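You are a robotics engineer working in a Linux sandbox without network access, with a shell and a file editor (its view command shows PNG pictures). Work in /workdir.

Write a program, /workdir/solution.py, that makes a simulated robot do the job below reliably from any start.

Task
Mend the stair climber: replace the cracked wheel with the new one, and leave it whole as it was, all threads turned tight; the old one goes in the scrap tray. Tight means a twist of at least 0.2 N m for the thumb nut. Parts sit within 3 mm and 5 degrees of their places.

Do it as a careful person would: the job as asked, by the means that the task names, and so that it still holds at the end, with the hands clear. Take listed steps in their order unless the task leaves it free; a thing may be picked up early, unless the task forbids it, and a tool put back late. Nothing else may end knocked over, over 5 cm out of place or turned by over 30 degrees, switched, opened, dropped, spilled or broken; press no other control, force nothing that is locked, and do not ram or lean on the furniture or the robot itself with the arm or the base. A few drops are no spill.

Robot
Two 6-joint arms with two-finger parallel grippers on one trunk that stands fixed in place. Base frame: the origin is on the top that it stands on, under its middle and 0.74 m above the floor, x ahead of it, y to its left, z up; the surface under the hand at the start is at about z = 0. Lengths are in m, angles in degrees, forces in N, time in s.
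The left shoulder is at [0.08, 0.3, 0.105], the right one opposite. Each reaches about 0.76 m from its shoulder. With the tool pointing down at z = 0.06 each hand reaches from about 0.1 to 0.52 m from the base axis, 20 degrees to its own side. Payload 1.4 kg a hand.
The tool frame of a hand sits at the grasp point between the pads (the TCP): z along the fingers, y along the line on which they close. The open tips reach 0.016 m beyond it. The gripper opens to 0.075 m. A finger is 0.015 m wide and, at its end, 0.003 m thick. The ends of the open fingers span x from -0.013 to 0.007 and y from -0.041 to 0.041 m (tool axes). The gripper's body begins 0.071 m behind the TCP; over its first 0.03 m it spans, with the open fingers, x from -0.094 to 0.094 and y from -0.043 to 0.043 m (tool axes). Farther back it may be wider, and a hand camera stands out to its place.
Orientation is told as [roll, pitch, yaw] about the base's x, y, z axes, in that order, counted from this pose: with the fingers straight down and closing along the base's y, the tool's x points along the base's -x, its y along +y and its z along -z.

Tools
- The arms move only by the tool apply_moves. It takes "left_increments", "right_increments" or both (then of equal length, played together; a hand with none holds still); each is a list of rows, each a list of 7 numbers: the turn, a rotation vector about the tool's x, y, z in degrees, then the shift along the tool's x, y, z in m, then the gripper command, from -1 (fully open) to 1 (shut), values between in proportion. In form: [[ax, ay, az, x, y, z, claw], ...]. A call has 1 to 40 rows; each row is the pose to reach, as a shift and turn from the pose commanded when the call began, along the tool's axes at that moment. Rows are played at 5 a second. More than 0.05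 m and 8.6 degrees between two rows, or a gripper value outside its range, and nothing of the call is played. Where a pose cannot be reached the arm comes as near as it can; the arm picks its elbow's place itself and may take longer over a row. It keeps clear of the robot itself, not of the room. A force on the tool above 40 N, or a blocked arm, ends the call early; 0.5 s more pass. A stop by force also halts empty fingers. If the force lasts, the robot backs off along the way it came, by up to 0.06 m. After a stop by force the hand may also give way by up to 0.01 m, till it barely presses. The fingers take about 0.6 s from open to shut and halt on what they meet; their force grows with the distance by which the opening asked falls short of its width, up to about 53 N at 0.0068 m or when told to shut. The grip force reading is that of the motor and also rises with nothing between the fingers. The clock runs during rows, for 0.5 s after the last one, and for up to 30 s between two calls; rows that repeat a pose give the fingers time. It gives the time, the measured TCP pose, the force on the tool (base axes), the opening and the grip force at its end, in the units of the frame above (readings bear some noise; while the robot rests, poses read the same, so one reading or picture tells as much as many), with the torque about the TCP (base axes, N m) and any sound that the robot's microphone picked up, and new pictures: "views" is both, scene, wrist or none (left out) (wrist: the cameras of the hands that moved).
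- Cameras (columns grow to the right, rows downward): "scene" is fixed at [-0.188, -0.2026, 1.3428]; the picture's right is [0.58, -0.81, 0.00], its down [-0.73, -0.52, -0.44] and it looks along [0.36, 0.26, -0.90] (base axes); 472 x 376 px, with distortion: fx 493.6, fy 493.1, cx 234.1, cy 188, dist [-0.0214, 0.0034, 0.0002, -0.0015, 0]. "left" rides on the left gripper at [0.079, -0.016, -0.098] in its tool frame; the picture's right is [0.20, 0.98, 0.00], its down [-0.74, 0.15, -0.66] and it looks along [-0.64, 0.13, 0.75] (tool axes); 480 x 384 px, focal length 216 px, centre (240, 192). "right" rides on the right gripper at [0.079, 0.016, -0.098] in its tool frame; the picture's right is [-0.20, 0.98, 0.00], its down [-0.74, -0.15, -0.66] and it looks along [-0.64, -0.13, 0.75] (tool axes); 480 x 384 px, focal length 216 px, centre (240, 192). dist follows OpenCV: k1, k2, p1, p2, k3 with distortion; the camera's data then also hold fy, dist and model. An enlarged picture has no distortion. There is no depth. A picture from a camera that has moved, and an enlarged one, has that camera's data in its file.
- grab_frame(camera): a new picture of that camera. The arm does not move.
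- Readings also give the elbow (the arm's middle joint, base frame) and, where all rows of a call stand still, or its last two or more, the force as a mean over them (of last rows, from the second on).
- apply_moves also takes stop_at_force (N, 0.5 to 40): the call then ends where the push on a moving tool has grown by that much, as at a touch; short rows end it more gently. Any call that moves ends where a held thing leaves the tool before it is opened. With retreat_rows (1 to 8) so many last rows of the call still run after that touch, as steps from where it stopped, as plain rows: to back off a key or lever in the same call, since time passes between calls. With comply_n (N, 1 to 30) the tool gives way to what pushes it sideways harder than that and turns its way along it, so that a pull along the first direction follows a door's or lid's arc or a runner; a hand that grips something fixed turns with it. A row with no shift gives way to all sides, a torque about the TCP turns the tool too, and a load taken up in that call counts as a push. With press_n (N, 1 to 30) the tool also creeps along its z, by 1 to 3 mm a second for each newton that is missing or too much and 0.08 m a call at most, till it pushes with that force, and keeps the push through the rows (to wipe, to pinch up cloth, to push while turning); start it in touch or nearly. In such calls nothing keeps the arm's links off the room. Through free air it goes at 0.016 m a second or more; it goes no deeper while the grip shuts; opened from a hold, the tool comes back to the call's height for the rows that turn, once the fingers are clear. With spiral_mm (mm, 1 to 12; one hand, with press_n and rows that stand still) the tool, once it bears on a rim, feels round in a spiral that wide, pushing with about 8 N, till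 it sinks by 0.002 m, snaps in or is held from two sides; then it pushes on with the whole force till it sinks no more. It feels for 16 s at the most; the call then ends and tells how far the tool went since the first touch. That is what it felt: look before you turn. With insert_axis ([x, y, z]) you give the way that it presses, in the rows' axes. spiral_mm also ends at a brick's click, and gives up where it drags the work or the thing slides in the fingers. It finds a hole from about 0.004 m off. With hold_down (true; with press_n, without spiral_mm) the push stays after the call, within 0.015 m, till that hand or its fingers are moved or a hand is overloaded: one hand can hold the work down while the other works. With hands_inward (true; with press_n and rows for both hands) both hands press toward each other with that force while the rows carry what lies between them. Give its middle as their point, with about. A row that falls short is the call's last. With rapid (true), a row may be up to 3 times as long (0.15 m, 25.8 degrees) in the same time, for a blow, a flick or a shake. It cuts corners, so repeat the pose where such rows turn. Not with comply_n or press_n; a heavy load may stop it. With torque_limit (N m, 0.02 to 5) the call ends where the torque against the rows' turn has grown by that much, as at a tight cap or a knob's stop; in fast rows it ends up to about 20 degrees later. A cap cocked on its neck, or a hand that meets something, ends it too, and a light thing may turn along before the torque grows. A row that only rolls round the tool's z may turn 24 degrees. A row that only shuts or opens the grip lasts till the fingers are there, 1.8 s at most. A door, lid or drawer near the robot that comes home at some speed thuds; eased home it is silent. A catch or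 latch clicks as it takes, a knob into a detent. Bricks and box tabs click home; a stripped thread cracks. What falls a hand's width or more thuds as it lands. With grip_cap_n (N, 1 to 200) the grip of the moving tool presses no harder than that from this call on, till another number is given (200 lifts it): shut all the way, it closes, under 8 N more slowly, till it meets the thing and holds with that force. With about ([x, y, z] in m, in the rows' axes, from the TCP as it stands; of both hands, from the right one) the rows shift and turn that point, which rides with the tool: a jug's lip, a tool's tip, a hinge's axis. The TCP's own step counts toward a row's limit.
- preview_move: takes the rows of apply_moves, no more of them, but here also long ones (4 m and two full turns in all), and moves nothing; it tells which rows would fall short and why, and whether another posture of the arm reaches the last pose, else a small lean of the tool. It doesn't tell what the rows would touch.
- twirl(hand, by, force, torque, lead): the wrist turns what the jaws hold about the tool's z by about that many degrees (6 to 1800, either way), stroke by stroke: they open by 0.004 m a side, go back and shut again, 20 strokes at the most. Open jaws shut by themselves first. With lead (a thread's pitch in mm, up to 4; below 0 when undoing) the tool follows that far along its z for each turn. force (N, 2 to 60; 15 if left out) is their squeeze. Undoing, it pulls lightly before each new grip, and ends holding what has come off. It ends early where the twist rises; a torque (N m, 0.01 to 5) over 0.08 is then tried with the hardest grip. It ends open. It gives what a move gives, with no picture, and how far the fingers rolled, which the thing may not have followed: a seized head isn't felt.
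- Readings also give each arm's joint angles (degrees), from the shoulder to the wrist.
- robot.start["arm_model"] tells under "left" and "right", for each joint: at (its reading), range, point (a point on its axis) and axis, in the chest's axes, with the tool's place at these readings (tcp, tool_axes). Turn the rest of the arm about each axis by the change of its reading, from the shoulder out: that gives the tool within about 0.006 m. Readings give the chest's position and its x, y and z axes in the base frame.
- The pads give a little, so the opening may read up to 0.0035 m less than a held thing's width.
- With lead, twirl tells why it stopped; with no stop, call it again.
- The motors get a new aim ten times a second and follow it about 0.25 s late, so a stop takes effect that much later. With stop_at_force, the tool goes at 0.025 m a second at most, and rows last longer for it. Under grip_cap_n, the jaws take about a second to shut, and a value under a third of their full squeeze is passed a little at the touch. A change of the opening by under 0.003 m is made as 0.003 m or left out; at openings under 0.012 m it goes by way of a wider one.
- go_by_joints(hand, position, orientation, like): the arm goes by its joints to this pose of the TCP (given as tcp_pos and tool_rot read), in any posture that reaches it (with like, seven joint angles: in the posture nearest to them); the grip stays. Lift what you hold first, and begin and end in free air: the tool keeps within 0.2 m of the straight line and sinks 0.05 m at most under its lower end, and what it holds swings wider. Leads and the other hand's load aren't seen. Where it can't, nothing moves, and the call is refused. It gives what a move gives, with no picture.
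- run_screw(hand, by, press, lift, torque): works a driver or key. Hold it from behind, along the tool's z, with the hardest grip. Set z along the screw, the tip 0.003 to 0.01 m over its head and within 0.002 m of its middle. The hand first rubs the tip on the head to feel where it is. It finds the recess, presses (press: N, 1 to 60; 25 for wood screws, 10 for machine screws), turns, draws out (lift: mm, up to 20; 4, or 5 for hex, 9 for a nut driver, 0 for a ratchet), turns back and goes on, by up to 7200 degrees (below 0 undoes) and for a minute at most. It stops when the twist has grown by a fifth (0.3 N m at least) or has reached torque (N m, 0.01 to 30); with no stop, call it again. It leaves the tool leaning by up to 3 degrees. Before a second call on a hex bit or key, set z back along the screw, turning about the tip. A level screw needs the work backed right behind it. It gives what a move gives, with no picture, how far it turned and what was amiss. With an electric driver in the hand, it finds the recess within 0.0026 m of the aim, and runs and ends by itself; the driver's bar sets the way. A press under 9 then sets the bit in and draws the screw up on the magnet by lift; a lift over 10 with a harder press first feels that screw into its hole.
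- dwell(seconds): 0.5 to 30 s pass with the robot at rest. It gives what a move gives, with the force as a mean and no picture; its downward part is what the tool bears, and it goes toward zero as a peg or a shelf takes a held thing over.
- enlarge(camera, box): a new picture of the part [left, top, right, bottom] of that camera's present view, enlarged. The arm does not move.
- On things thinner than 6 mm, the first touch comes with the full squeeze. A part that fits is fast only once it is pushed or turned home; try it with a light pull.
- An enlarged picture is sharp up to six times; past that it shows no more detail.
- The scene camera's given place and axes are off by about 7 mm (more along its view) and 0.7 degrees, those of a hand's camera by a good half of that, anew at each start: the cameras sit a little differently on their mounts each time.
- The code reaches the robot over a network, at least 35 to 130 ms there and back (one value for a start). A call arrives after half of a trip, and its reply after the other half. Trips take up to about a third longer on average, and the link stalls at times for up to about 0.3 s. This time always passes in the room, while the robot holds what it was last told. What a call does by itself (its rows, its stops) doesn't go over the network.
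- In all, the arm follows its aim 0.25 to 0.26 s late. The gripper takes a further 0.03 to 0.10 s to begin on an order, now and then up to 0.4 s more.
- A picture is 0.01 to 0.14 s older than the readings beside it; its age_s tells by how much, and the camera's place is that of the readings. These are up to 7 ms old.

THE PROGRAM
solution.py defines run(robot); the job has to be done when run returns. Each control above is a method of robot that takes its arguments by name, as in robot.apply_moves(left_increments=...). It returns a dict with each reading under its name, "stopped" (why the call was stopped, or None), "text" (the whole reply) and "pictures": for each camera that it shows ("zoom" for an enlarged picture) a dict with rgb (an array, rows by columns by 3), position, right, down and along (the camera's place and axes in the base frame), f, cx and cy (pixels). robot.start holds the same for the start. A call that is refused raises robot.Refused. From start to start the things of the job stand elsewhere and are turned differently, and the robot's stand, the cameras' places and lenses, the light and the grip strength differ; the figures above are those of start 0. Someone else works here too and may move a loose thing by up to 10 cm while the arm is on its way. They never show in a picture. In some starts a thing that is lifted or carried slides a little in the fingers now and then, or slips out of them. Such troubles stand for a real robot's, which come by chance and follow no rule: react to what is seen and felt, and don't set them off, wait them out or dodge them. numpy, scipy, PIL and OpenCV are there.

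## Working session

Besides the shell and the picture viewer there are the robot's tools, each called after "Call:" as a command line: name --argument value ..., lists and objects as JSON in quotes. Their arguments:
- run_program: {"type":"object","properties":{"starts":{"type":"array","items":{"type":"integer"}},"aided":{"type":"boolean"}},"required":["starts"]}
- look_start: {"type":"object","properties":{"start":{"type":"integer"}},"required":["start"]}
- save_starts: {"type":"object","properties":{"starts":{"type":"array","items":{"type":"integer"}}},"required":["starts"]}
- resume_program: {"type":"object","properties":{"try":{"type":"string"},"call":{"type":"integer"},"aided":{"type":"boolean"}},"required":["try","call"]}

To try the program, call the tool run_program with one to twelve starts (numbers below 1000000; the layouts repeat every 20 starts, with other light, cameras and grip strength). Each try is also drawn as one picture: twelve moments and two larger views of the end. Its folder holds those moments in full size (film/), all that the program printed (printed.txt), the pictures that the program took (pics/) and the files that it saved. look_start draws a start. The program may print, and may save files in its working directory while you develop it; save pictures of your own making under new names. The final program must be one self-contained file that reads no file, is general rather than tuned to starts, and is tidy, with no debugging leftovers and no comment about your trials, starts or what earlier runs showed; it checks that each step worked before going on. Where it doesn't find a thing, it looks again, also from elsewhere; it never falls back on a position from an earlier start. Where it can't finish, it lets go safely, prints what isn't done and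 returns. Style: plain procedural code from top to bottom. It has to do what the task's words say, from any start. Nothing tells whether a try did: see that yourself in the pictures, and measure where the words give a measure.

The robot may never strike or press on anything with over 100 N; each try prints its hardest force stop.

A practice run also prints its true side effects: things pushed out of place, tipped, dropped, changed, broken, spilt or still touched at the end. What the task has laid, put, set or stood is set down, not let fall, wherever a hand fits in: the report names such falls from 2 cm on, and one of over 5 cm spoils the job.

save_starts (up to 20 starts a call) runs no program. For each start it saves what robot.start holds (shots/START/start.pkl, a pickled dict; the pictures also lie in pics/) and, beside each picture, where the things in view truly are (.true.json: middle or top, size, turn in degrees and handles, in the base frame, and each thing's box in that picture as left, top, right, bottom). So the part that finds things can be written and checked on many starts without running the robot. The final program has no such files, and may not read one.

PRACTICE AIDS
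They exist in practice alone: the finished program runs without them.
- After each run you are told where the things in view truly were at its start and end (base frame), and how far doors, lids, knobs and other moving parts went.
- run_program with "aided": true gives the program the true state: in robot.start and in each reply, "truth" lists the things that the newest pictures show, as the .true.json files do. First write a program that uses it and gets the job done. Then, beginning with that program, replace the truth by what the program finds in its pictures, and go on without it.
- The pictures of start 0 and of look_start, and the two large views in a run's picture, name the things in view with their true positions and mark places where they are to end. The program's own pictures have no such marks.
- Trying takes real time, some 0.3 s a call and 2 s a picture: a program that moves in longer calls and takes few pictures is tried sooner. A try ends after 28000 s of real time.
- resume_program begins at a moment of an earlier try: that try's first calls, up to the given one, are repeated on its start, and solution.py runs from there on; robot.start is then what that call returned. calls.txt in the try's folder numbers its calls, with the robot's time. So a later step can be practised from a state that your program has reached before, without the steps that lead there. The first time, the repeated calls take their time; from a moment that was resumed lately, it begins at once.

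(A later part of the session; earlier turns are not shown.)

```bash
cd /workdir && cat src/a_head.py src/d_arm.py
```

```text
"""Mend the stair climber: change its cracked wheel and close it up again.

Poses are 4 x 4 matrices. The arm's readings are off by millimetres and degrees, so the hand's
camera measures each part by fitting its outline, and the arm is steered by those measurements.
"""
import cv2
import numpy as np
from scipy.ndimage import distance_transform_edt, map_coordinates
from scipy.spatial import ConvexHull
from scipy.spatial.transform import Rotation

# The climber (m). Its frame lies on the bench under its middle, x toward the front axle.
# A part's frame lies in the middle of its foot.
AXLE_CIRCLE = 0.054
WHEEL_SEAT, PLATE_SEAT, NUT_SEAT, STUD_TOP = 0.025, 0.066, 0.071, 0.080
THREAD_PITCH, THREAD_LENGTH = 0.001, 0.006
TIGHT = 0.45  # N m beyond the wrist's own friction; the task asks for 0.2

# The edges that the cameras see.
BOARD = {"back": -0.0649, "front": 0.0849, "side": 0.085, "top": 0.0182, "foot": 0.001}
STAR = {"corner": 0.0232, "side": 0.014, "end": 0.0138, "top": 0.0044, "foot": 0.0006,
        "hole": 0.0057, "boss": 0.0269, "lower": 0.0197}
WHEEL = {"rim": 0.02805, "rim height": 0.0305, "bore": 0.00575, "hub": 0.0396}
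TYRE = [(radius, 0.02 + side * height) for radius, height in ((0.038, 0.004), (0.0372, 0.0077), (0.0346, 0.0108))
        for side in (-1, 1)]
NUT = {"ring": 0.00546, "lower ring": 0.0052, "height": 0.0149, "radius": 0.01245, "lobe": 0.00036,
       "top": 0.0138, "foot": 0.0036}
NUT_BODY = [(0.0092, 0.0), (0.0128, 0.0036), (0.0128, 0.0138), (0.0113, 0.0149)]
TRAY = {"length": 0.16, "width": 0.12, "rim": 0.035, "floor": 0.004}
LEAFLET = {"nearest": 0.125, "slope": 0.6}

# For each kind of part: its size, its width where it is gripped, the TCP's height over its foot,
# the height of what shows where it lies, and the tilts (degrees) at which it may lie after a fall.
KINDS = {
    "nut": {"radius": 0.014, "height": 0.015, "width": 0.0245, "grip": 0.020, "mark": 0.010, "tilts": (25, 90, 180)},
    "plate": {"radius": 0.068, "height": 0.027, "width": 0.029, "grip": 0.025, "mark": 0.005, "tilts": (18, 36)},
    "wheel": {"radius": 0.038, "height": 0.040, "width": 0.023, "grip": 0.0475, "mark": 0.036, "tilts": (25, 50, 80)},
    "tray": {"radius": 0.1, "height": 0.035, "mark": 0.025, "tilts": ()}}

# The hand and the arm.
TIP, PADS = 0.016, 0.012  # the fingers' ends, and where they grip, lie this far beyond the TCP
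WRIST = np.array([0.0, 0.0, -0.2])
FULL_OPENING, FINGER_ROOM = 0.075, 0.018
MOST_PITCH = 36.0  # degrees; with more, the gripper's body would meet the bench
ASKEW = 4.5  # degrees by which a part may sit tilted in the fingers when it is put on
JOINTS = [0, 1, 3, 4, 5, 6]  # of the seven joint readings, the ones that exist
LAG = np.array([0.4, 0.9, 0.8, 0.65, 0.6, 0.55])  # degrees by which friction holds each joint back
LEAST_BEND = 38.0  # degrees; with a straighter elbow the arm no longer follows its rows well
DOWN = np.diag([-1.0, 1.0, -1.0])
UP = np.array([0.0, 0.0, 1.0])

# Picture channels; each outline names the one that is higher inside it than outside.
LIGHT, DARK, TEAL, WOOD, WARM, RED, GREY = range(7)


class Trouble(Exception):
    """A step can't be finished."""


class Slipped(Exception):
    """The held part has left the fingers."""


# ---------------------------------------------------------------- geometry

def pose(position=(0, 0, 0), rotation=None):
    T = np.eye(4)
    T[:3, 3] = position
    if rotation is not None:
        T[:3, :3] = rotation
    return T


def turn(vector):
    """Rotation matrix of a rotation vector in radians."""
    return cv2.Rodrigues(np.asarray(vector, float))[0]


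def turn_vector(rotation):
    return Rotation.from_matrix(rotation).as_rotvec()


def level(position, yaw=0.0):
    return pose(position, turn(UP * np.radians(yaw)))


def unit(vector):
    return vector / (np.linalg.norm(vector, axis=-1, keepdims=True) + 1e-12)


def toward(yaw):
    return np.array([np.cos(np.radians(yaw)), np.sin(np.radians(yaw)), 0.0])


def hand_down(position, yaw):
    return level(position, yaw) @ pose(rotation=DOWN)


def raised(T, height):
    return pose((0, 0, height)) @ T


def pitched(angle):
    """A turn of the tool about the line on which the fingertips close."""
    return pose(UP * PADS) @ pose(rotation=turn((0, np.radians(angle), 0))) @ pose(-UP * PADS)


def inverse(T):
    return pose(-T[:3, :3].T @ T[:3, 3], T[:3, :3].T)


def carry(T, points):
    return np.asarray(points) @ T[:3, :3].T + T[:3, 3]


def difference(A, B):
    """Shift and turn, in base axes, that take pose B to pose A."""
    return np.r_[A[:3, 3] - B[:3, 3], turn_vector(A[:3, :3] @ B[:3, :3].T)]


def nudged(T, step):
    return pose(T[:3, 3] + step[:3], turn(step[3:]) @ T[:3, :3])


def spun(T, angle):
    return nudged(T, np.r_[0, 0, 0, UP * np.radians(angle)])


def heading(T):
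    return np.degrees(np.arctan2(-T[0, 1], T[1, 1]))


def lean(T, direction=UP):
    """The angle between a pose's z and a direction."""
    return np.degrees(np.arccos(np.clip(T[:3, 2] @ direction, -1, 1)))


def pitch_along(grasp):
    """By how much the tool has to pitch to point down the axis of a part that lies so in its frame."""
    return np.degrees(np.arctan2(-grasp[0, 2], -grasp[2, 2]))


def wrapped(angle, period=360.0):
    return (angle + period / 2) % period - period / 2


def distance(a, b):
    return float(np.hypot(a[0] - b[0], a[1] - b[1]))


AXLES = [toward(120 * k) * AXLE_CIRCLE for k in range(3)]
# ---------------------------------------------------------------- moving an arm
# An arm keeps q (its joint readings), aim (the joints last commanded) and offset (what has to be
# added to q to get where the tool truly is).

def make_arm(robot, side):
    model, chest = robot.start["arm_model"][side], np.array(robot.start["chest position"])
    axes = np.array(model["axis"], float)[JOINTS]
    arm = {"robot": robot, "side": side, "at": np.array(model["at"], float)[JOINTS],
           "range": np.array(model["range"], float)[JOINTS], "points": np.array(model["point"])[JOINTS] + chest,
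           "axes": axes / np.linalg.norm(axes, axis=1, keepdims=True),
           "tool_at": pose(model["tcp"] + chest, Rotation.from_matrix(np.transpose(model["tool_axes"])).as_matrix()),
           "offset": np.zeros(6), "claw": -1.0, "held": None, "grasp": None, "calibrated": False}
    arm["range"][2, 0] = LEAST_BEND
    read(arm, robot.start)
    picture = robot.start["pictures"][side]
    arm["mount"] = inverse(forward(arm, arm["q"])[0]) @ camera_pose(picture)
    arm["lens"] = make_view(picture, np.eye(4))
    arm["aim"], arm["rest"] = arm["q"], arm["q"]
    return arm


def forward(arm, q):
    """The tool's pose at these joint angles, and how it changes with each degree of them."""
    T, points, axes = np.eye(4), [], []
    for point, axis, angle in zip(arm["points"], arm["axes"], np.radians(q - arm["at"])):
        points.append(carry(T, point))
        axes.append(T[:3, :3] @ axis)
        rotation = turn(axis * angle)
        T = T @ pose(point - rotation @ point, rotation)
    T = T @ arm["tool_at"]
    return T, np.radians(np.c_[np.cross(axes, T[:3, 3] - points), axes]).T


def bearing(arm, position):
    """The direction in which the arm stretches to get there."""
    return np.degrees(np.arctan2(position[1] - arm["points"][0, 1], position[0] - arm["points"][0, 0]))


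def stretch(arm, position):
    return distance(position, arm["points"][0])


def from_other_arm(arm, position):
    """How far a position, or each of several, lies from the other arm, which rests stretched out ahead."""
    return np.sign(arm["points"][0, 1]) * (position[..., 1] + arm["points"][0, 1])


def roll(arm, T):
    """A tool pose's yaw, counted on from the bearing as the wrist has to turn."""
    return bearing(arm, T[:3, 3]) + wrapped(heading(T) - bearing(arm, T[:3, 3]))


def solve(arm, T, seed=None):
    """The joint angles for a pose, or None."""
    facing, senses = bearing(arm, T[:3, 3]), np.sign(arm["axes"][:, 2])
    q = np.r_[facing * senses[0], arm["at"][1:5], (roll(arm, T) - facing) * senses[5]] if seed is None else seed
    for _ in range(25):
        reached, slopes = forward(arm, q)
        miss = difference(T, reached)
        if np.abs(miss).max() < 1e-6:
            return q
        step = np.linalg.solve(slopes.T @ slopes + 1e-10 * np.eye(6), slopes.T @ miss)
        q = q + step * min(1.0, 30 / np.abs(step).max())
    return None


def room(arm, q):
    """Degrees left to the nearest end of a joint."""
    return -np.inf if q is None else min((q - arm["range"][:, 0]).min(), (arm["range"][:, 1] - q).min())


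def joints_for(arm, T, seed=None):
    """The readings at which the tool truly has this pose, or None."""
    q = solve(arm, T, seed)
    return None if q is None else q - arm["offset"]


def leaning(arm, T, angle):
    """The pose with the fingers leant away from the shoulder, about their ends."""
    ends = pose(UP * PADS)
    return nudged(T @ ends, np.r_[0, 0, 0, np.radians(angle) * toward(bearing(arm, T[:3, 3]) - 90)]) @ inverse(ends)


def eased(arm, T, seed=None):
    """The joints for a pose, leaning the hand as little as the arm requires."""
    def joints(angle):
        return joints_for(arm, leaning(arm, T, angle), seed)

    least = next((angle for angle in range(0, 49, 4) if room(arm, joints(angle)) > 2), None)
    if least is None:
        raise Trouble("a place is out of the arm's reach")
    for step in (2, 1, 0.5, 0.25, 0.12, 0.06):
        if least > 0 and room(arm, joints(least - step)) > 2:
            least -= step
    return joints(least)


def tool(arm):
    return forward(arm, arm["q"] + arm["offset"])[0]


def read(arm, reply):
    side = arm["side"]
    rotation = Rotation.from_euler("xyz", reply[side + "_tool_rot"], degrees=True).as_matrix() @ DOWN
    coarse = np.array(reply[side + "_joint angles"], float)[JOINTS]
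    fine = solve(arm, pose(reply[side + "_tcp_pos"], rotation), coarse)
    arm["q"] = coarse if fine is None else fine
    arm["opening"] = reply[side + "_width"]
    arm["reply"] = reply


def increments(arm, joints):
    """The rows that take the tool from its commanded pose through the poses at these joints."""
    rows, turned = [], np.zeros(3)
    for q in joints:
        T = inverse(forward(arm, arm["aim"])[0]) @ forward(arm, q)[0]
        short = turn_vector(T[:3, :3])
        turned = min(short, short - 2 * np.pi * unit(short), key=lambda vector: np.linalg.norm(vector - turned))
        rows.append(np.r_[np.degrees(turned), T[:3, 3], arm["claw"]].round(6).tolist())
    return {arm["side"] + "_increments": rows}


def command(arm, aims, opening=None, **options):
    """Sets the fingers, if told to, and plays these joint aims. Returns why the move was stopped, if it was."""
    if opening is not None:
        arm["claw"] = float(np.clip(1 - 2 * opening / FULL_OPENING, -1, 1))
        aims = [arm["aim"]] + list(aims)
    longest_turn = 24 if options.get("rapid") else 7.5
    rows = [arm["aim"]]
    for aim in aims:
        step = difference(forward(arm, aim)[0], forward(arm, rows[-1])[0])
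        count = int(max(np.linalg.norm(step[:3]) / 0.04, np.degrees(np.linalg.norm(step[3:])) / longest_turn)) + 1
        rows += list(np.linspace(rows[-1], aim, count + 1)[1:])
    for first in range(1, len(rows), 40):
        reply = arm["robot"].apply_moves(**increments(arm, rows[first:first + 40]), **options)
        read(arm, reply)
        arm["aim"] = rows[first:first + 40][-1]
        if reply["stopped"] or (fell_short(arm) and np.abs(arm["aim"] - arm["q"]).max() > 8):
            arm["aim"] = arm["q"]
        if arm["held"] and arm["opening"] < KINDS[arm["held"]["kind"]]["width"] - 0.008:
            raise Slipped
        if reply["stopped"]:
            return reply["stopped"]
    return None


def fell_short(arm):
    return "out of reach" in arm["reply"]["text"]


def bears(arm):
    """Whether the tool meets more force than the joints' friction accounts for."""
    return np.linalg.norm(arm["reply"][arm["side"] + "_force"]) > 15


def correct_aim(arm, miss):
    """What a joint misses in free air shows how far its aim is off."""
    if not fell_short(arm) and not bears(arm):
        arm["aim"] = arm["aim"] + miss


def follow(arm, path, free=True, **options):
    """Leads the joints along a path, each aim ahead of it by what friction holds back."""
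    steps = np.diff([arm["q"]] + list(path), axis=0)
    moving = np.abs(steps).sum(0) > 0.12
    aims = list(path + LAG * np.sign(steps) * moving)
    stopped = command(arm, aims + aims[-1:] * 2, **options)
    if free and not stopped:
        steady = (abs(np.sign(steps[-3:]).sum(0)) == 3) & (abs(steps[-3:].sum(0)) > 0.8)
        correct_aim(arm, steady * np.clip(0.6 * (arm["q"] - path[-1]), -1, 1))
    return stopped


def line(arm, start, end, pace):
    """The joints along a straight way between two poses, bent round the shoulder and rolling as the wrist allows."""
    first, last = roll(arm, start), roll(arm, end)
    step = difference(spun(end, first - last), start)
    angle = np.hypot(last - first, np.degrees(np.linalg.norm(step[3:])))
    count = int(max(np.linalg.norm(step[:3]) / pace, angle / 7)) + 1
    nearest, path = min(stretch(arm, start[:3, 3]), stretch(arm, end[:3, 3]), 0.2), [None]
    for share in np.arange(1, count + 1) / count:
        T = spun(nudged(start, share * step), share * (last - first))
        T[:3, 3] += max(0.0, nearest - stretch(arm, T[:3, 3])) * toward(bearing(arm, T[:3, 3]))
        path.append(eased(arm, T, path[-1]))
    return path[1:]


def clears_robot(arm, T):
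    """Whether the arm gets down to this pose, and a little beyond, without meeting the robot's body or other arm."""
    if all(stretch(arm, point) > 0.22 and min(np.hypot(*point[:2]), from_other_arm(arm, point)) > 0.25
           for point in (T[:3, 3], carry(T, WRIST))):
        return True
    beyond = pose(-0.006 * (toward(bearing(arm, T[:3, 3])) + UP)) @ T
    try:
        path = line(arm, tool(arm), raised(T, 0.08), 0.05)[-39:] + [eased(arm, beyond)]
    except Trouble:
        return False
    return "would meet" not in arm["robot"].preview_move(**increments(arm, path))["text"]


def move(arm, T, pace=0.02, **options):
    return follow(arm, line(arm, tool(arm), T, pace), **options)


def settle(arm, T, tolerance=0.0006, tries=4):
    """Brings the tool to a pose in free air, from above, with all play taken up for a descent."""
    goal = eased(arm, T)
    slopes = forward(arm, goal)[1]
    sinking = np.linalg.solve(slopes, [0, 0, -0.012, 0, 0, 0])
    sinking = np.where(np.abs(sinking) > 0.25, np.sign(sinking) * np.maximum(np.abs(sinking), 0.9), 0.0)
    for _ in range(tries):
        sideways = (sinking == 0) * (np.abs(goal - arm["q"]) > 0.06)
        back = goal - sinking - 0.9 * sideways
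        back = np.clip(back, arm["range"][:, 0] + 1, arm["range"][:, 1] - 1)
        away = np.sign(back - arm["q"]) * (back != goal)
        ramp = [back + share * (goal - back) + LAG * np.sign(goal - back) for share in (0.25, 0.5, 0.75, 1, 1, 1, 1)]
        command(arm, [back + LAG * away] * 3 + ramp)
        correct_aim(arm, (back != goal) * np.clip(arm["q"] - goal, -3, 3))
        miss = slopes @ (arm["q"] - goal)
        if np.linalg.norm(miss[:2]) < tolerance and np.linalg.norm(np.r_[miss[2], 0.1 * miss[3:]]) < 2.5 * tolerance:
            break


def grip(arm, opening, **options):
    command(arm, [], opening, **options)


def relax(arm):
    """Takes the push off whatever the tool bears on."""
    command(arm, [(arm["aim"] + arm["q"]) / 2, arm["q"], arm["q"]])
```

```bash
cd /workdir && cat src/g_handle.py src/e_sense.py
```

```text
# ---------------------------------------------------------------- taking and placing

def middle(part):
    return carry(part["pose"], UP * KINDS[part["kind"]]["height"] / 2)


def clearance(part):
    """From its grip, the hand has to rise this far for the fingertips to be clear over a part."""
    kind = KINDS[part["kind"]]
    return kind["height"] + TIP + (0.006 if lean(part["pose"]) < 8 else 0.014) - kind["grip"]


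def hover_over(arm, job, part):
    """Brings the open fingers over a part and measures it. Returns the pose to grip it at, or None."""
    for _ in range(3):
        rated, before, was = grasp_poses(arm, job, part, part["pose"]), part["pose"], middle(part)
        if part["kind"] == "plate" and part["place"] == "bench":
            # The plate goes back the way round that it was, so the wrist has to be at ease over its seat too.
            needed = heading(job["climber"]) - heading(before) - bearing(arm, job["climber"][:3, 3])
            rated = [(cost + abs(wrapped(heading(T) + needed)) / 60, T) for cost, T in rated]
        goal = best_pose(arm, rated)
        if goal is None:
            break
        travel(arm, job, goal @ pose(-UP * (clearance(part) + 0.008)), KINDS[part["kind"]]["width"] + FINGER_ROOM)
        if not see(arm, job, part):
            break
        if distance(middle(part), was) < 0.008 and lean(part["pose"], before[:3, 2]) < 10:
            return pose(middle(part) - was) @ goal
    return None


def over_tray(arm, job, tray):
    """Brings the held wheel over the middle of the tray. Returns the pose that sets it in, or None."""
    goal = best_pose(arm, [entry for entry in placing_poses(arm, job, tray["pose"][:3, 3]) if entry[0] < 14])
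    for _ in range(5):
        if goal is None:
            break
        travel(arm, job, raised(goal, TRAY["rim"] + 0.025))
        if not see(arm, job, tray):
            break
        floor = tray["pose"][:3, 3] + UP * TRAY["floor"]
        goal = pose(floor - (goal @ arm["grasp"])[:3, 3]) @ goal
        if distance(floor, (tool(arm) @ arm["grasp"])[:3, 3]) < 0.01:
            return goal
    return None


def find(arm, job, part, hover):
    """Hovers over a thing, wherever it has got to. Returns what hover gives."""
    if part["place"] == "climber":
        part["pose"] = job["climber"] @ part["seat"]
    found = None if part["pose"] is None or part["place"] == "lost" else hover(arm, job, part)
    if found is None and part["place"] != "climber":
        last, part["place"] = part["pose"], "lost"
        for _, place in zip(range(3), search(arm, job, part)):
            if part["kind"] == "plate":
                place = place @ level((0, 0, 0), 120 * round(wrapped(heading(last) - heading(place)) / 120))
            part["pose"], part["place"] = place, "bench"
            for other in loose(job, but=part):
                if distance(middle(other), middle(part)) < KINDS[other["kind"]]["radius"] + 0.09:
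                    see(arm, job, other)
            found = hover(arm, job, part)
            if found is not None:
                break
    return found


def straddle(arm, job, part, goal):
    """Centres the open fingers over a part and lowers them round it. False if it has moved or they miss it."""
    offset = goal[:3, 3] - middle(part)

    def target(height):
        return pose(middle(part) + offset, goal[:3, :3]) @ pose(-UP * height)

    def miss(height):
        return np.abs(carry(inverse(target(height)), tool(arm)[:3, 3]))

    for attempt in range(6):
        settle(arm, target(clearance(part)), 0.001, tries=2)
        if not see(arm, job, part):
            break
        if miss(clearance(part)).max() < 0.004:
            move(arm, target(0), 0.004)
            allowed = np.array([0.002, 0.003, 0.002]) * (1 + 0.2 * attempt)
            if not bears(arm) and see(arm, job, part) and (miss(0) < allowed).all():
                return True
            move(arm, tool(arm) @ pose(-UP * clearance(part)), 0.006)
    return False


def close_on(arm, part):
    grip(arm, 0.0)
    if abs(arm["opening"] - KINDS[part["kind"]]["width"]) > 0.004:
        grip(arm, KINDS[part["kind"]]["width"] + FINGER_ROOM)
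        return False
    return True


def hold(arm, part):
    """Notes that the part is in the fingers."""
    grasp = inverse(tool(arm)) @ part["pose"]
    grasp[1, 3] = 0.0
    arm["held"], arm["grasp"], part["place"] = part, grasp, "hand"


def take(arm, job, part):
    """Picks a loose part off the bench or the climber."""
    for _ in range(4):
        goal = find(arm, job, part, hover_over)
        if goal is None:
            raise Trouble("the " + part["name"] + " can't be found within reach")
        if straddle(arm, job, part, goal) and close_on(arm, part):
            height = STUD_TOP + 0.008 - part["pose"][2, 3] if part["place"] == "climber" else 0.014
            hold(arm, part)
            start = tool(arm)
            move(arm, raised(start, height), 0.004, free=False)
            if bears(arm) and tool(arm)[2, 3] - start[2, 3] < height / 2:
                raise Trouble("the " + part["name"] + " doesn't come off")
            see_grasp(arm)
            return
    raise Trouble("the " + part["name"] + " can't be gripped")


def lower(arm, goal, push, pace=0.004):
    """Aims the tool a little below the goal. Returns how far above that aim something holds it."""
    move(arm, raised(goal, -push), pace, free=False)
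    return tool(arm)[2, 3] - goal[2, 3] + push


def let_go(arm, place):
    part = arm["held"]
    relax(arm)
    T = tool(arm) @ arm["grasp"]
    part["pose"], part["place"], arm["held"] = level(T[:3, 3], heading(T)), place if lean(T) < 20 else "lost", None
    grip(arm, KINDS[part["kind"]]["width"] + FINGER_ROOM)


def set_down(arm, job, goal, place):
    """Lowers the held part till it stands, and lets go. False if the arm doesn't get down there."""
    part = arm["held"]
    see_grasp(arm)
    travel(arm, job, raised(goal, 0.015))
    for push in np.arange(0.005, 0.03, 0.004):
        if lower(arm, goal, push) > 0.0035:
            break
    if fell_short(arm) and tool(arm)[2, 3] > goal[2, 3] + 0.006:
        relax(arm)
        return False
    let_go(arm, place)
    if part["place"] != "lost":
        see(arm, job, part)
    move(arm, raised(tool(arm), 0.025), 0.008)
    return True


def park(arm, job, arms):
    """Sets the held part down on a bare spot that all these arms reach."""
    part = arm["held"]
    radius = KINDS[part["kind"]]["radius"]
    for _ in range(6):
        if part["spot"] is None:
            part["spot"] = choose_spot(arms, job, part)
        goal = best_pose(arm, placing_poses(arm, job, part["spot"]))
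        if goal is not None:
            travel(arm, job, raised(goal, 0.05))
            if spot_is_bare(arm, part["spot"], radius) and set_down(arm, job, goal, "bench"):
                part["spot"] = None
                return
        job["blocked"].append([*part["spot"][:2], 0.01])
        part["spot"] = None
    raise Trouble("there is no room on the bench for the " + part["name"])


def reaches_tray(arm, job):
    T = job["tray"]["pose"]
    return T is None or (stretch(arm, T[:3, 3]) < 0.54 and from_other_arm(arm, T[:3, 3]) > 0.16)


def scrap(arm, job):
    """Sets the held wheel down in the scrap tray or, if that is too far, where the other arm gets at it."""
    wheel, tray = arm["held"], job["tray"]
    goal = find(arm, job, tray, over_tray) if reaches_tray(arm, job) else None
    if goal is None or not set_down(arm, job, goal, "tray"):
        park(arm, job, job["arms"])
    else:
        x, y, z = carry(inverse(tray["pose"]), wheel["pose"][:3, 3])
        if abs(x) > TRAY["length"] / 2 or abs(y) > TRAY["width"] / 2 or z > TRAY["rim"] / 2:
            wheel["place"] = "bench"


def with_part(arm, job, part, step):
    """Takes the part and does the step with it; a part that slips out is found and taken again."""
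    for _ in range(5):
        try:
            if part["kind"] == "nut" and part["place"] == "climber":
                undo(arm, job, part)
            elif arm["held"] is not part:
                take(arm, job, part)
                straighten(arm, job, MOST_PITCH)
            return step()
        except Slipped:
            last = tool(arm) @ arm["grasp"] if arm["held"] else tool(arm)
            part["pose"], part["place"], arm["held"] = level((*last[:2, 3], 0), heading(last)), "lost", None
            if part["kind"] == "nut" and stayed_on_stud(arm, job, part):
                part["place"] = "climber"
    raise Trouble("the " + part["name"] + " keeps slipping out of the fingers")


def straighten(arm, job, allowed):
    """Sets a part that sits askew in the fingers down, as upright as can be, and takes it afresh."""
    part = arm["held"]
    for _ in range(8):
        if lean(arm["grasp"], -UP) < allowed:
            return
        part["spot"] = None
        park(arm, job, [arm])
        take(arm, job, part)
    raise Trouble("the " + part["name"] + " can't be held straight")


def line_up(arm, job, height, yaw, tolerance):
    """Hovers with the held part this high over its seat, in line with it as closely as the camera tells."""
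    part = arm["held"]
    seat = raised(job["climber"] @ part["seat"], height)

    def goal():
        back = inverse(arm["grasp"])
        return (seat if yaw is None else level(seat[:3, 3], yaw - heading(back))) @ back

    travel(arm, job, raised(goal(), 0.004))
    align(arm, job)
    see_grasp(arm)
    # The plate has to be in line at its three holes, the others at their middle.
    points = np.array(AXLES if yaw is None else [np.zeros(3)])
    for attempt in range(10):
        settle(arm, goal(), tolerance, tries=2)
        if not align(arm, job):
            raise Trouble("the climber can't be seen past the " + part["name"])
        miss = np.linalg.norm((carry(tool(arm) @ arm["grasp"], points) - carry(seat, points))[:, :2], axis=1).max()
        if miss < tolerance * (1 + 0.1 * attempt):
            break
    return raised(goal(), -height)


def sink(arm, height):
    """Aims straight down by this much from where the tool is. Returns how far it stays above that."""
    return lower(arm, tool(arm), height, 0.003)


def put_on(arm, job):
    """Slides the held wheel or plate down over its studs onto its seat."""
    part = arm["held"]
    seat = job["climber"] @ part["seat"]
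    height = STUD_TOP + 0.003 - seat[2, 3]
    straighten(arm, job, ASKEW)
    best = best_pose(arm, placing_poses(arm, job, seat[:3, 3], height + 0.012))
    if best is None:
        raise Trouble("the hand has no room to put the " + part["name"] + " on")
    yaw = None if part["kind"] == "plate" else heading(best)
    for _ in range(8):
        goal = line_up(arm, job, height, yaw, 0.0005 if yaw is None else 0.0008)
        while True:
            left = tool(arm)[2, 3] - goal[2, 3]
            if sink(arm, min(left + 0.006, 0.02)) > 0.004:
                break
        align(arm, job)
        see_grasp(arm)
        if (tool(arm) @ arm["grasp"])[2, 3] - seat[2, 3] < 0.0025:
            let_go(arm, "climber")
            move(arm, raised(tool(arm), 0.025), 0.006)
            return
        move(arm, raised(goal, height + 0.004), 0.004, free=False)
    raise Trouble("the " + part["name"] + " doesn't go on")
# ---------------------------------------------------------------- looking

def around(T, radius, foot, top):
    return carry(T, np.vstack([circle(UP * z, radius, 0, 12)[:, :3] for z in (foot, top)]))


def enlarged(robot, camera, whole, points):
    """A new picture of that part of a camera's view in which these points lie, or of all of it."""
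    low, high = np.zeros(2), np.array(whole["open"].shape[::-1], float)
    if points is not None:
        pixels = np.clip(project(whole, points), low, high)
        size = np.clip((np.ptp(pixels, axis=0) / high).max() * 1.1, 0.18, 1) * high
        low = np.clip((pixels.min(0) + pixels.max(0) - size) / 2, low, high - size)
        high = low + size
    reply = robot.enlarge(camera=camera, box=[int(round(v)) for v in (*low, *high)])
    return make_view(reply["pictures"]["zoom"], whole["camera"])


def scene_view(job, points=None):
    return enlarged(job["robot"], "scene", job["scene"], points)


def hand_view(arm, points=None):
    """A view from the hand's camera with the fingers masked."""
    view = enlarged(arm["robot"], arm["side"], dict(arm["lens"], camera=tool(arm) @ arm["mount"]), points)
    if arm["calibrated"]:
        view = covered(view, [carry(tool(arm), hull) for hull in finger_hulls(arm["opening"])], 0.0012)
    return view


def past_load(arm, view):
    """The view with what the hand holds masked too."""
    if not arm["held"]:
        return view
    return covered(view, [hull_of(solid) for solid in solids_of(arm["held"]["kind"], tool(arm) @ arm["grasp"])], 0.0015)


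def calibrate_camera(arm):
    """Finds how the camera sits on the hand from where it sees the fingertips."""
    grip(arm, 0.05)
    outline, T = finger_outline(arm["opening"]), tool(arm)
    view = hand_view(arm, around(T, 0.042, -0.025, 0.02))
    seen, support = best_fit(view, lambda eye: outline, T, [0.005] * 3 + [0.4] * 3, 0.012, 0.85)
    if support > 0.7:
        arm["mount"], arm["calibrated"] = inverse(seen) @ view["camera"], True
    return arm["calibrated"]


def offsets_for(arm, climber, seen):
    """The joint offsets at which the climber, seen at one pose, would be seen at the other."""
    return solve(arm, climber @ inverse(seen) @ tool(arm), arm["q"]) - arm["q"]


def align(arm, job):
    """Corrects the arm's offsets by a look at the climber."""
    view = past_load(arm, hand_view(arm, around(job["climber"], 0.095, 0.02, 0.07)))
    for shift, angle, span in ((0.004, 1.5, 0.008), (0.012, 4, 0.025), (0.02, 5, 0.05)):
        seen, support = best_fit(view, lambda eye: climber_outline(eye, job), job["climber"],
                                 [shift] * 3 + [angle] * 3, span, 0.65)
        if support > 0.5:
            arm["offset"] = offsets_for(arm, job["climber"], seen)
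            return True
    return False


def recognise_climber(view, job):
    """The whole climber's pose in a view that is only roughly placed, or None."""
    for star in find_stars(view, job["climber"][:2, 3], 0.08, PLATE_SEAT)[:2]:
        plate, _ = best_fit(view, plate_outline, star, [0.012] * 3 + [4] * 3, 0.006, 0.75)
        fits = [best_fit(view, lambda eye: climber_outline(eye, job), plate @ level(-UP * PLATE_SEAT, 120 * k),
                         [0.006] * 3 + [3] * 3, 0.0, 0.7) for k in range(3)]
        seen, support = max(fits, key=lambda fit: fit[1])
        if support > 0.6:
            return seen
    return None


def tyre_brightness(view, job, climber, wheel):
    tyre = placed(circle(UP * 0.029, 0.0335, 0, 60), wheel["seat"])
    points = carry(climber, in_sight(tyre, carry(inverse(climber), view["camera"][:3, 3]), climber_solids(job))[:, :3])
    points = points[is_open(view, project(view, points))]
    return np.median(colour_at(view, points).mean(1)) if len(points) > 8 else np.nan


def survey_climber(arm, job):
    """Measures the climber's place and tells the cracked wheel, with its pale worn tyre, from the black ones."""
    view = hand_view(arm, around(job["climber"], 0.12, 0.02, 0.07))
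    seen = recognise_climber(view, job)
    if seen is None:
        return False

    def offsets(place):
        return offsets_for(arm, level((*place[:2], 0), place[2]), seen)

    # Of the level places on the bench, take the one that needs the least joint offsets.
    place, steps = np.array([*seen[:2, 3], heading(seen)]), np.diag([0.001, 0.001, 0.2])
    slopes = np.array([offsets(place + step) - offsets(place) for step in steps]).T
    place = place - steps @ np.linalg.lstsq(slopes, offsets(place), rcond=None)[0]
    job["climber"], arm["offset"] = level((*place[:2], 0), place[2]), offsets(place)
    tyres = np.array([tyre_brightness(view, job, seen, wheel) for wheel in job["wheels"]])
    if np.isnan(tyres).any() or tyres.max() < 1.4 * np.median(tyres):
        return False
    job["cracked"] = job["wheels"][int(np.argmax(tyres))]
    job["cracked"]["name"] = "cracked wheel"
    return True


def spread_of(kind, shift, tilt):
    spin = {"nut": 12, "plate": 8, "tray": 8, "wheel": 0.1}[kind]
    return [shift, shift, 0.004, 1.5, 1.5, spin] if kind == "tray" else [shift] * 3 + [tilt, tilt, spin]


def fit_part(view, kind, guess, shift, span):
    """The pose of a loose or held part near the guess, or None."""
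    shape, spread = LOOSE_OUTLINES[kind], spread_of(kind, shift, 1.5)
    seen, support = best_fit(view, shape, guess, spread, span, 0.7)
    if kind == "nut" and support < 0.85:
        overturned, backing = best_fit(view, shape, seen @ pose(UP * NUT["height"], DOWN), spread, 0.004, 0.7)
        if backing > support + 0.1:
            seen, support = overturned, backing
    if kind == "tray":
        # Laid crosswise, the tray's outline still fits at one of its corners.
        fits = [best_fit(view, shape, T @ level((0, 0, 0), angle), spread, span, 0.9)
                for T in (seen, guess) for angle in (0, 90)]
        seen, support = max(fits + [(seen, support)], key=lambda fit: fit[1])
    return seen if support > 0.5 else None


def fit_fallen(view, kind, guess):
    """Yields (support, pose) for each way in which a part may lie near the guess."""
    mark = pose(UP * KINDS[kind]["mark"])
    for tilt, yaw in [(0, 0)] + [(tilt, yaw) for tilt in KINDS[kind]["tilts"] for yaw in range(0, 360, 45)]:
        tilted = guess @ mark @ pose(rotation=turn(np.radians(tilt) * toward(yaw))) @ inverse(mark)
        spread = spread_of(kind, 0.012, 12 if tilt % 180 else 1.5)
        seen, support = fit_pose(view, LOOSE_OUTLINES[kind], tilted, spread, 0.4 * KINDS[kind]["radius"], shown=0.75)
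        yield support - 0.05 * bool(tilt % 90), seen


def view_of(arm, kind, T, margin):
    return past_load(arm, hand_view(arm, around(T, KINDS[kind]["radius"] + margin, 0, KINDS[kind]["height"])))


def see(arm, job, part):
    """Measures where a part is from the hand above it. False if it isn't where it was thought to be."""
    if part["place"] == "climber":
        part["pose"] = job["climber"] @ part["seat"]
        return align(arm, job)
    span = max(0.018, 0.35 * KINDS[part["kind"]]["radius"])
    seen = fit_part(view_of(arm, part["kind"], part["pose"], span), part["kind"], part["pose"], span / 3, span)
    if seen is not None:
        part["pose"] = seen
    return seen is not None


def see_grasp(arm):
    """Measures how the held part sits in the fingers."""
    kind, guess = arm["held"]["kind"], tool(arm) @ arm["grasp"]
    view = hand_view(arm, around(guess, KINDS[kind]["radius"] + 0.004, 0, KINDS[kind]["height"]))
    seen = fit_part(view, kind, guess, 0.003, 0.006)
    if seen is not None:
        arm["grasp"] = inverse(tool(arm)) @ seen
    return seen is not None


def nut_height(arm, job, nut, guess):
    """How far a nut on its stud stands over its seat, or None if it isn't seen there."""
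    T = raised(job["climber"] @ nut["seat"], guess)
    view = hand_view(arm, around(T, 0.018, 0, 0.015))
    seen, support = best_fit(view, ring_outline, T, [0.0002, 0.0002, 0.003, 0.1, 0.1, 0.1], 0.0, 0.7)
    return seen[2, 3] - NUT_SEAT if support > 0.5 else None
```

```bash
cd /workdir && cat src/i_job.py src/z_dev.py exp/near.py exp/x.py
```

```text
# ---------------------------------------------------------------- the job

def make_part(name, kind, seat=None, place="climber"):
    return {"name": name, "kind": kind, "seat": seat, "place": place, "pose": None, "spot": None,
            "seated": True, "rise": 0.0, "twist": 0.0}


def make_job(robot):
    job = {"robot": robot, "arms": [make_arm(robot, side) for side in ("left", "right")],
           "scene": make_view(robot.start["pictures"]["scene"]), "blocked": [], "cracked": None,
           "wheels": [make_part("wheel", "wheel", pose(axle + UP * WHEEL_SEAT)) for axle in AXLES],
           "nuts": [make_part("nut", "nut", pose(axle + UP * NUT_SEAT)) for axle in AXLES],
           "plate": make_part("plate", "plate", pose(UP * PLATE_SEAT)),
           "spare": make_part("new wheel", "wheel", place="bench"),
           "tray": make_part("scrap tray", "tray", place="bench")}
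    job["parts"] = job["wheels"] + job["nuts"] + [job["plate"], job["spare"], job["tray"]]
    return job


def wake(arm):
    """Lifts the hand off its rest and calibrates its camera, against another background if need be."""
    start = tool(arm)
    for angle in (0, 35, -35, 70):
        move(arm, spun(raised(start, 0.03), angle))
        if calibrate_camera(arm):
            return
    raise Trouble("the camera doesn't see the fingers")


def retire(arm, job):
    """Takes the hand back to where it began, clear of everything."""
    move(arm, raised(tool(arm), 0.02), 0.01, free=False)
    travel(arm, job, raised(forward(arm, arm["rest"] + arm["offset"])[0], 0.03))


def survey(job):
    """Finds the climber and measures it with the nearer hand. Returns that arm."""
    stars = find_stars(job["scene"], (0.3, 0.0), 0.45, PLATE_SEAT)
    if not stars:
        raise Trouble("the climber can't be seen")
    sighted = stars[0][:3, 3] * [1, 1, 0]
    job["climber"] = level(sighted, heading(stars[0]))
    arm = min(job["arms"], key=lambda arm: stretch(arm, sighted))
    wake(arm)
    for back, angle in ((0.02, 0), (0.03, 45), (0.03, -45), (0.05, 0), (0.0, 90)):
        facing = bearing(arm, sighted) + angle
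        travel(arm, job, hand_down(job["climber"][:3, 3] - back * toward(facing) + UP * 0.15, facing))
        if survey_climber(arm, job):
            break
    else:
        raise Trouble("the climber's cracked wheel can't be made out")
    # The scene camera is off by much the same for everything on the bench.
    job["scene"]["camera"] = pose(job["climber"][:3, 3] - sighted) @ job["scene"]["camera"]
    job["spare"]["seat"] = job["cracked"]["seat"]
    return arm


def survey_bench(arm, job):
    """Finds the new wheel, the tray, and bare spots for the parts that come off."""
    spare, centre = job["spare"], job["climber"][:2, 3]

    def sighted(thing, half, least):
        rated = [entry for view in scenes for entry in rated_sightings(view, job, thing, centre, half)]
        return max(rated + [(least, None)], key=lambda entry: entry[0])[1]

    scenes, closer = [scene_view(job), job["scene"]], [hand_view(arm)]
    spare["pose"] = sighted(spare, 0.35, 0.5)
    spare["pose"] = next(search(arm, job, spare), None)
    if spare["pose"] is None:
        raise Trouble("the new wheel can't be found")
    scenes.append(scene_view(job))
    closer.append(hand_view(arm))
    job["tray"]["pose"] = sighted(job["tray"], 0.55, 0.0)
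    job["grid"] = ground_grid(centre, 0.36, 0.01)
    job["bare"] = np.any([bare_bench(view, job["grid"])[0] for view in scenes + closer], axis=0)
    for part in [job["plate"]] + job["nuts"]:
        part["spot"] = choose_spot([arm], job, part)


def change_arms(old, new, job):
    """Takes one hand away and brings in the other, setting its offsets by the climber."""
    if new is old:
        return
    retire(old, job)
    if not new["calibrated"]:
        wake(new)
    centre = job["climber"][:3, 3]
    facing, back = bearing(new, centre), max(0.02, stretch(new, centre) - 0.38)
    for angle in (0, 30, -30):
        travel(new, job, hand_down(centre - back * toward(facing) + UP * 0.15, facing + angle))
        if align(new, job):
            return


def discard(arm, job):
    """Gets the cracked wheel into the tray, with the other arm if this one doesn't get there."""
    wheel, tray = job["cracked"], job["tray"]
    seat = job["climber"] @ wheel["seat"]
    if reaches_tray(arm, job) or any(stretch(other, seat[:3, 3]) > 0.39 for other in job["arms"]):
        with_part(arm, job, wheel, lambda: scrap(arm, job))
    if wheel["place"] != "tray" and tray["pose"] is not None:
        nearer = min(job["arms"], key=lambda other: stretch(other, tray["pose"][:3, 3]))
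        change_arms(arm, nearer, job)
        with_part(nearer, job, wheel, lambda: scrap(nearer, job))
        change_arms(nearer, arm, job)


def mend(job):
    arm = survey(job)
    survey_bench(arm, job)
    for part in job["nuts"] + [job["plate"]]:
        with_part(arm, job, part, lambda: park(arm, job, [arm]))
    discard(arm, job)
    for part in (job["spare"], job["plate"]):
        with_part(arm, job, part, lambda: put_on(arm, job))
    for nut in job["nuts"]:
        screw_on(arm, job, nut)
    retire(arm, job)


def stand_down(arm, job):
    """Sets down what the hand holds and takes the hand away."""
    try:
        if arm["held"]:
            park(arm, job, [arm])
        grip(arm, max(arm["opening"], KINDS["plate"]["width"] + FINGER_ROOM))
        retire(arm, job)
    except (Trouble, Slipped, job["robot"].Refused) as trouble:
        print("The", arm["side"], "hand couldn't be taken away:", trouble)


def not_done(job):
    checks = [(job["cracked"] is not None and job["cracked"]["place"] == "tray", "the cracked wheel isn't in the tray"),
              (job["spare"]["place"] == "climber", "the new wheel isn't on"),
              (job["plate"]["place"] == "climber", "the plate isn't back on"),
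              (all(nut["seated"] for nut in job["nuts"]), "not all nuts are tight")]
    return [text for done, text in checks if not done]


def run(robot):
    job = make_job(robot)
    try:
        mend(job)
    except (Trouble, Slipped, robot.Refused) as trouble:
        print("Stopped:", trouble)
        for arm in job["arms"]:
            if arm["calibrated"]:
                stand_down(arm, job)
    if not_done(job):
        print("Not done:", "; ".join(not_done(job)))
    else:
        print("The stair climber is mended. Twist on its nuts (N m):", *(f"{nut['twist']:.2f}" for nut in job["nuts"]))
# ================================================================ development only
import time as _time, pickle as _pickle, os as _os
np.set_printoptions(precision=2, suppress=True, linewidth=200)
_N = [0]
_LOG = []
_T0 = _time.time()
_TRUTH = [None]
import builtins as _b
_OUT = open("log.txt", "w", buffering=1)
def print(*a):
    _b.print(*a, file=_OUT)
    if a and isinstance(a[0], str) and (not a[0].startswith(("[", " ")) or "left the tool" in a[0]): _b.print(*[str(x)[:200] for x in a])
class Spy:
    def __init__(s, robot):
        s._r = robot; s.start = robot.start; s.Refused = robot.Refused; _pickle.dump(dict(robot.start), open("start.pkl", "wb"))
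    def __getattr__(s, name):
        def call(**k):
            r = getattr(s._r, name)(**k)
            _N[0] += 1
            if r.get("truth"): _TRUTH[0] = r["truth"]
            _LOG.append((name, k, {a: b for a, b in r.items() if a != "pictures"}))
            if r.get("stopped") or name in ("twirl",) or "reach" in r["text"] or "sound" in r["text"] or name == "preview_move":
                print("   [%d %s] %s" % (_N[0], name, " | ".join(l for l in r["text"].split("\n") if not l.startswith(("left_", "right_", "chest", "time_s")))[:600]))
            return r
        return call
def say(*a): print("[%d t%.0f]" % (_N[0], _time.time() - _T0), *a)
def show(arm, tag=""):
    r, s = arm["reply"], arm["side"]; T = tool(arm)
    say(tag, "tool", T[:3, 3] * 1000, "yaw %.1f lean %.1f" % (heading(T), lean(T, -UP)), "w %.1f" % (arm["opening"] * 1000), "F", r[s + "_force"], "M", r[s + "_moment"], "g", r[s + "_grasp_force"], "aim-q", arm["aim"] - arm["q"], "t", r["time_s"])
def truth(name):
    return [(t["centre"], t["yaw"], t["tilt"]) for t in (_TRUTH[0] or []) if t["name"] == name and "centre" in t]
_best_fit = best_fit
_K = [0]
_FITS = []
_JOB = [None]
def best_fit(view, shape, guess, spread, span, enough):
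    T, support = _best_fit(view, shape, guess, spread, span, enough)
    views = [view]
    d = difference(T, guess)
    say("      fit %.2f" % support, d[:3] * 1000, np.degrees(d[3:]))
    _FITS.append((_N[0], {k: v for k, v in view.items() if k not in ("rgb", "channels", "open")}, np.packbits(view["open"]), getattr(shape, "__name__", ""), T, support, [(p["name"], p["place"], p["seated"]) for p in _JOB[0]["parts"]] if _JOB[0] else None))
    im = np.clip(views[0]["rgb"], 0, 255).astype(np.uint8)[..., ::-1].copy()
    im[views[0]["open"] == 0] = im[views[0]["open"] == 0] // 2 + np.array([60, 0, 60], np.uint8)
    im = cv2.resize(im, None, fx=2, fy=2, interpolation=cv2.INTER_CUBIC)
    for p in trace(views[0], shape, T)[1]:
        cv2.circle(im, tuple(np.round((p * 2 + 0.5) * 8).astype(int).tolist()), 8, (0, 0, 255), -1, cv2.LINE_AA, 3)
    _K[0] += 1
    cv2.imwrite("fit_%03d_%d.jpg" % (_N[0], _K[0]), im, [cv2.IMWRITE_JPEG_QUALITY, 85])
    return T, support
_make_out = make_out
def make_out(arm, job, part, place):
    r = _make_out(arm, job, part, place)
    say("  make_out", part["name"], None if r is None else "%s lean %.0f" % (carry(r, UP * KINDS[part["kind"]]["height"] / 2) * 1000, lean(r)), moved())
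    return r
_fit_fallen = fit_fallen
def fit_fallen(view, kind, guess):
    out = list(_fit_fallen(view, kind, guess))
    s, T = max(out, key=lambda f: f[0])
    say("      fallen", guess[:3, 3] * 1000, "best %.2f" % s, T[:3, 3] * 1000, "lean %.0f" % lean(T), "all", " ".join("%.0f:%.2f" % (lean(t), q) for q, t in sorted(out, key=lambda f: -f[0])[:6]), "level %.2f" % out[0][0])
    _FITS.append((_N[0], {k: v for k, v in view.items() if k not in ("rgb", "channels", "open")}, np.packbits(view["open"]), "fallen " + kind, (guess, T), s, None))
    return out
def dump(): _pickle.dump(_LOG, open("log.pkl", "wb")); _pickle.dump(_FITS, open("fits.pkl", "wb"))
def checkpoint(tag, **state):
    """Call right after a move; resume at the printed call."""
    import copy
    def strip(o):
        if isinstance(o, dict): return {k: strip(v) for k, v in o.items() if k not in ("robot",)}
        return o
    robots = []
    def walk(o, seen):
        if isinstance(o, dict) and id(o) not in seen:
            seen.add(id(o))
            if "robot" in o: robots.append((o, o["robot"])); o["robot"] = None
            for v in o.values(): walk(v, seen)
        elif isinstance(o, list):
            for v in o: walk(v, seen)
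    walk(state, set())
    _pickle.dump((_N[0], state), open("ck_%s.pkl" % tag, "wb"))
    for o, r in robots: o["robot"] = r
    say("CHECKPOINT", tag, "call", _N[0])
def restore(path, robot):
    n, state = _pickle.load(open(path, "rb")); _N[0] = n
    def walk(o, seen):
        if isinstance(o, dict) and id(o) not in seen:
            seen.add(id(o))
            if "robot" in o: o["robot"] = robot
            for v in o.values(): walk(v, seen)
        elif isinstance(o, list):
            for v in o: walk(v, seen)
    walk(state, set())
    return state
def _wrap(name):
    f = globals()[name]
    def g(*a, **k):
        arm = a[0] if a and isinstance(a[0], dict) and "side" in a[0] else None
        tag = name + " " + " ".join(x["name"] for x in a if isinstance(x, dict) and "name" in x)
        if name in _BEFORE: say(">>", tag)
        r = f(*a, **k)
        if name in _AFTER and arm is not None:
            extra = "" if r is None or isinstance(r, np.ndarray) and r.ndim == 2 else str(np.round(r * 1000, 2) if isinstance(r, float) else r)
            if name == "see_grasp": extra += " g %s tilt %s" % (arm["grasp"][:3, 3] * 1000, np.degrees(np.arcsin(arm["grasp"][:2, 2])))
            if name == "align": extra += " off %s" % arm["offset"]
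            T = tool(arm); rep = arm["reply"]; sd = arm["side"]
            say(" ", tag, extra, "| tcp", T[:3, 3] * 1000, "yaw %.1f lean %.1f w %.1f" % (heading(T), lean(T, -UP), arm["opening"] * 1000), "F", rep[sd + "_force"], "Mz", rep[sd + "_moment"][2], moved() if name in _TRUE else "")
        return r
    globals()[name] = g
_PREV = {}
def moved():
    out = []
    now = {(t["name"], tuple(t["centre"]), t["yaw"], t["tilt"]) for t in (_TRUTH[0] or []) if "centre" in t and t["name"] not in ("leaflet", "stock carton")}
    if not _PREV: _PREV.update({k: 1 for k in now}); return ""
    for k in now:
        if k not in _PREV: out.append(k); _PREV[k] = 1
    return "TRUE %s" % out if out else ""
_BEFORE = {"take", "park", "undo", "put_on", "start_thread", "line_up", "set_down", "search", "tighten", "scrap", "change_arms", "retire", "stand_down"}
_AFTER = {"travel", "align", "see", "see_grasp", "straddle", "close_on", "lower", "let_go", "settle", "spot_is_bare", "swing", "nut_height", "line_up", "wring", "tighten", "in_reach_"}
_TRUE = {"see", "see_grasp", "lower", "let_go", "swing", "line_up", "travel"}
for _n in _BEFORE | _AFTER:
    if _n in globals(): _wrap(_n)
def plant(arm, job, part, p):
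    """Puts the held wheel at p with whatever grasp reaches it."""
    global grasp_poses
    where = level((*p, 0))
    T = best_pose(arm, grasp_poses(arm, job, part, where))
    if T is None: print("no pose for", p); return False
    pitch = pitch_along(inverse(T) @ where)
    print("PLANT", p, "pitch %.0f" % pitch, "lean %.0f" % lean(T, -UP))
    if abs(pitch - pitch_along(arm["grasp"])) > 4:
        park(arm, job, [arm])
        old = grasp_poses
        def forced(a, j, pt, w):
            pads = carry(w, UP * (KINDS["wheel"]["grip"] - PADS))
            return rated_poses(a, j, pt, lambda yaw: hand_down(pads + UP * PADS, yaw) @ pitched(lean(T, -UP)), 0.0)
        grasp_poses = forced
        try: take(arm, job, part)
        finally: grasp_poses = old
    travel(arm, job, raised(T, 0.02))
    lower(arm, T, 0.004)
    let_go(arm, "bench")
    move(arm, raised(tool(arm), 0.03), 0.008)
    travel(arm, job, hand_down(job["climber"][:3, 3] + UP * 0.15, bearing(arm, job["climber"][:3, 3]) ))
    align(arm, job)
    return True
def trial(robot, ck, cases):
    robot = Spy(robot)
    st = restore(ck, robot)
    job, arm = st["job"], st["arm"]; _JOB[0] = job
    read(arm, robot.start); arm["aim"] = arm["q"]
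    spare = job["spare"]
    try:
        take(arm, job, spare)
        for p, belief in cases:
            if not plant(arm, job, spare, p): continue
            spare["pose"] = level((*belief, 0)); n = _N[0]
            print("LIES", truth("wheel")[:1])
            with_part(arm, job, spare, lambda: straighten(arm, job, ASKEW))
            print("GOT", p, "calls", _N[0] - n, "lean %.1f" % lean(arm["grasp"], -UP), truth("wheel")[:1])
        with_part(arm, job, spare, lambda: put_on(arm, job))
        print("DONE", truth("wheel"))
    except (Trouble, Slipped) as t: print("Stopped:", repr(t))
    finally: dump()
def run(robot):
    trial(robot, "/workdir/runs/054_start237/ck_228.pkl", [((0.142, -0.3), (0.19, -0.24)), ((0.133, -0.28), (0.175, -0.24)), ((0.133, -0.335), (0.175, -0.24)), ((0.1, -0.155), (0.14, -0.205)), ((0.05, -0.12), (0.12, -0.16))])
```

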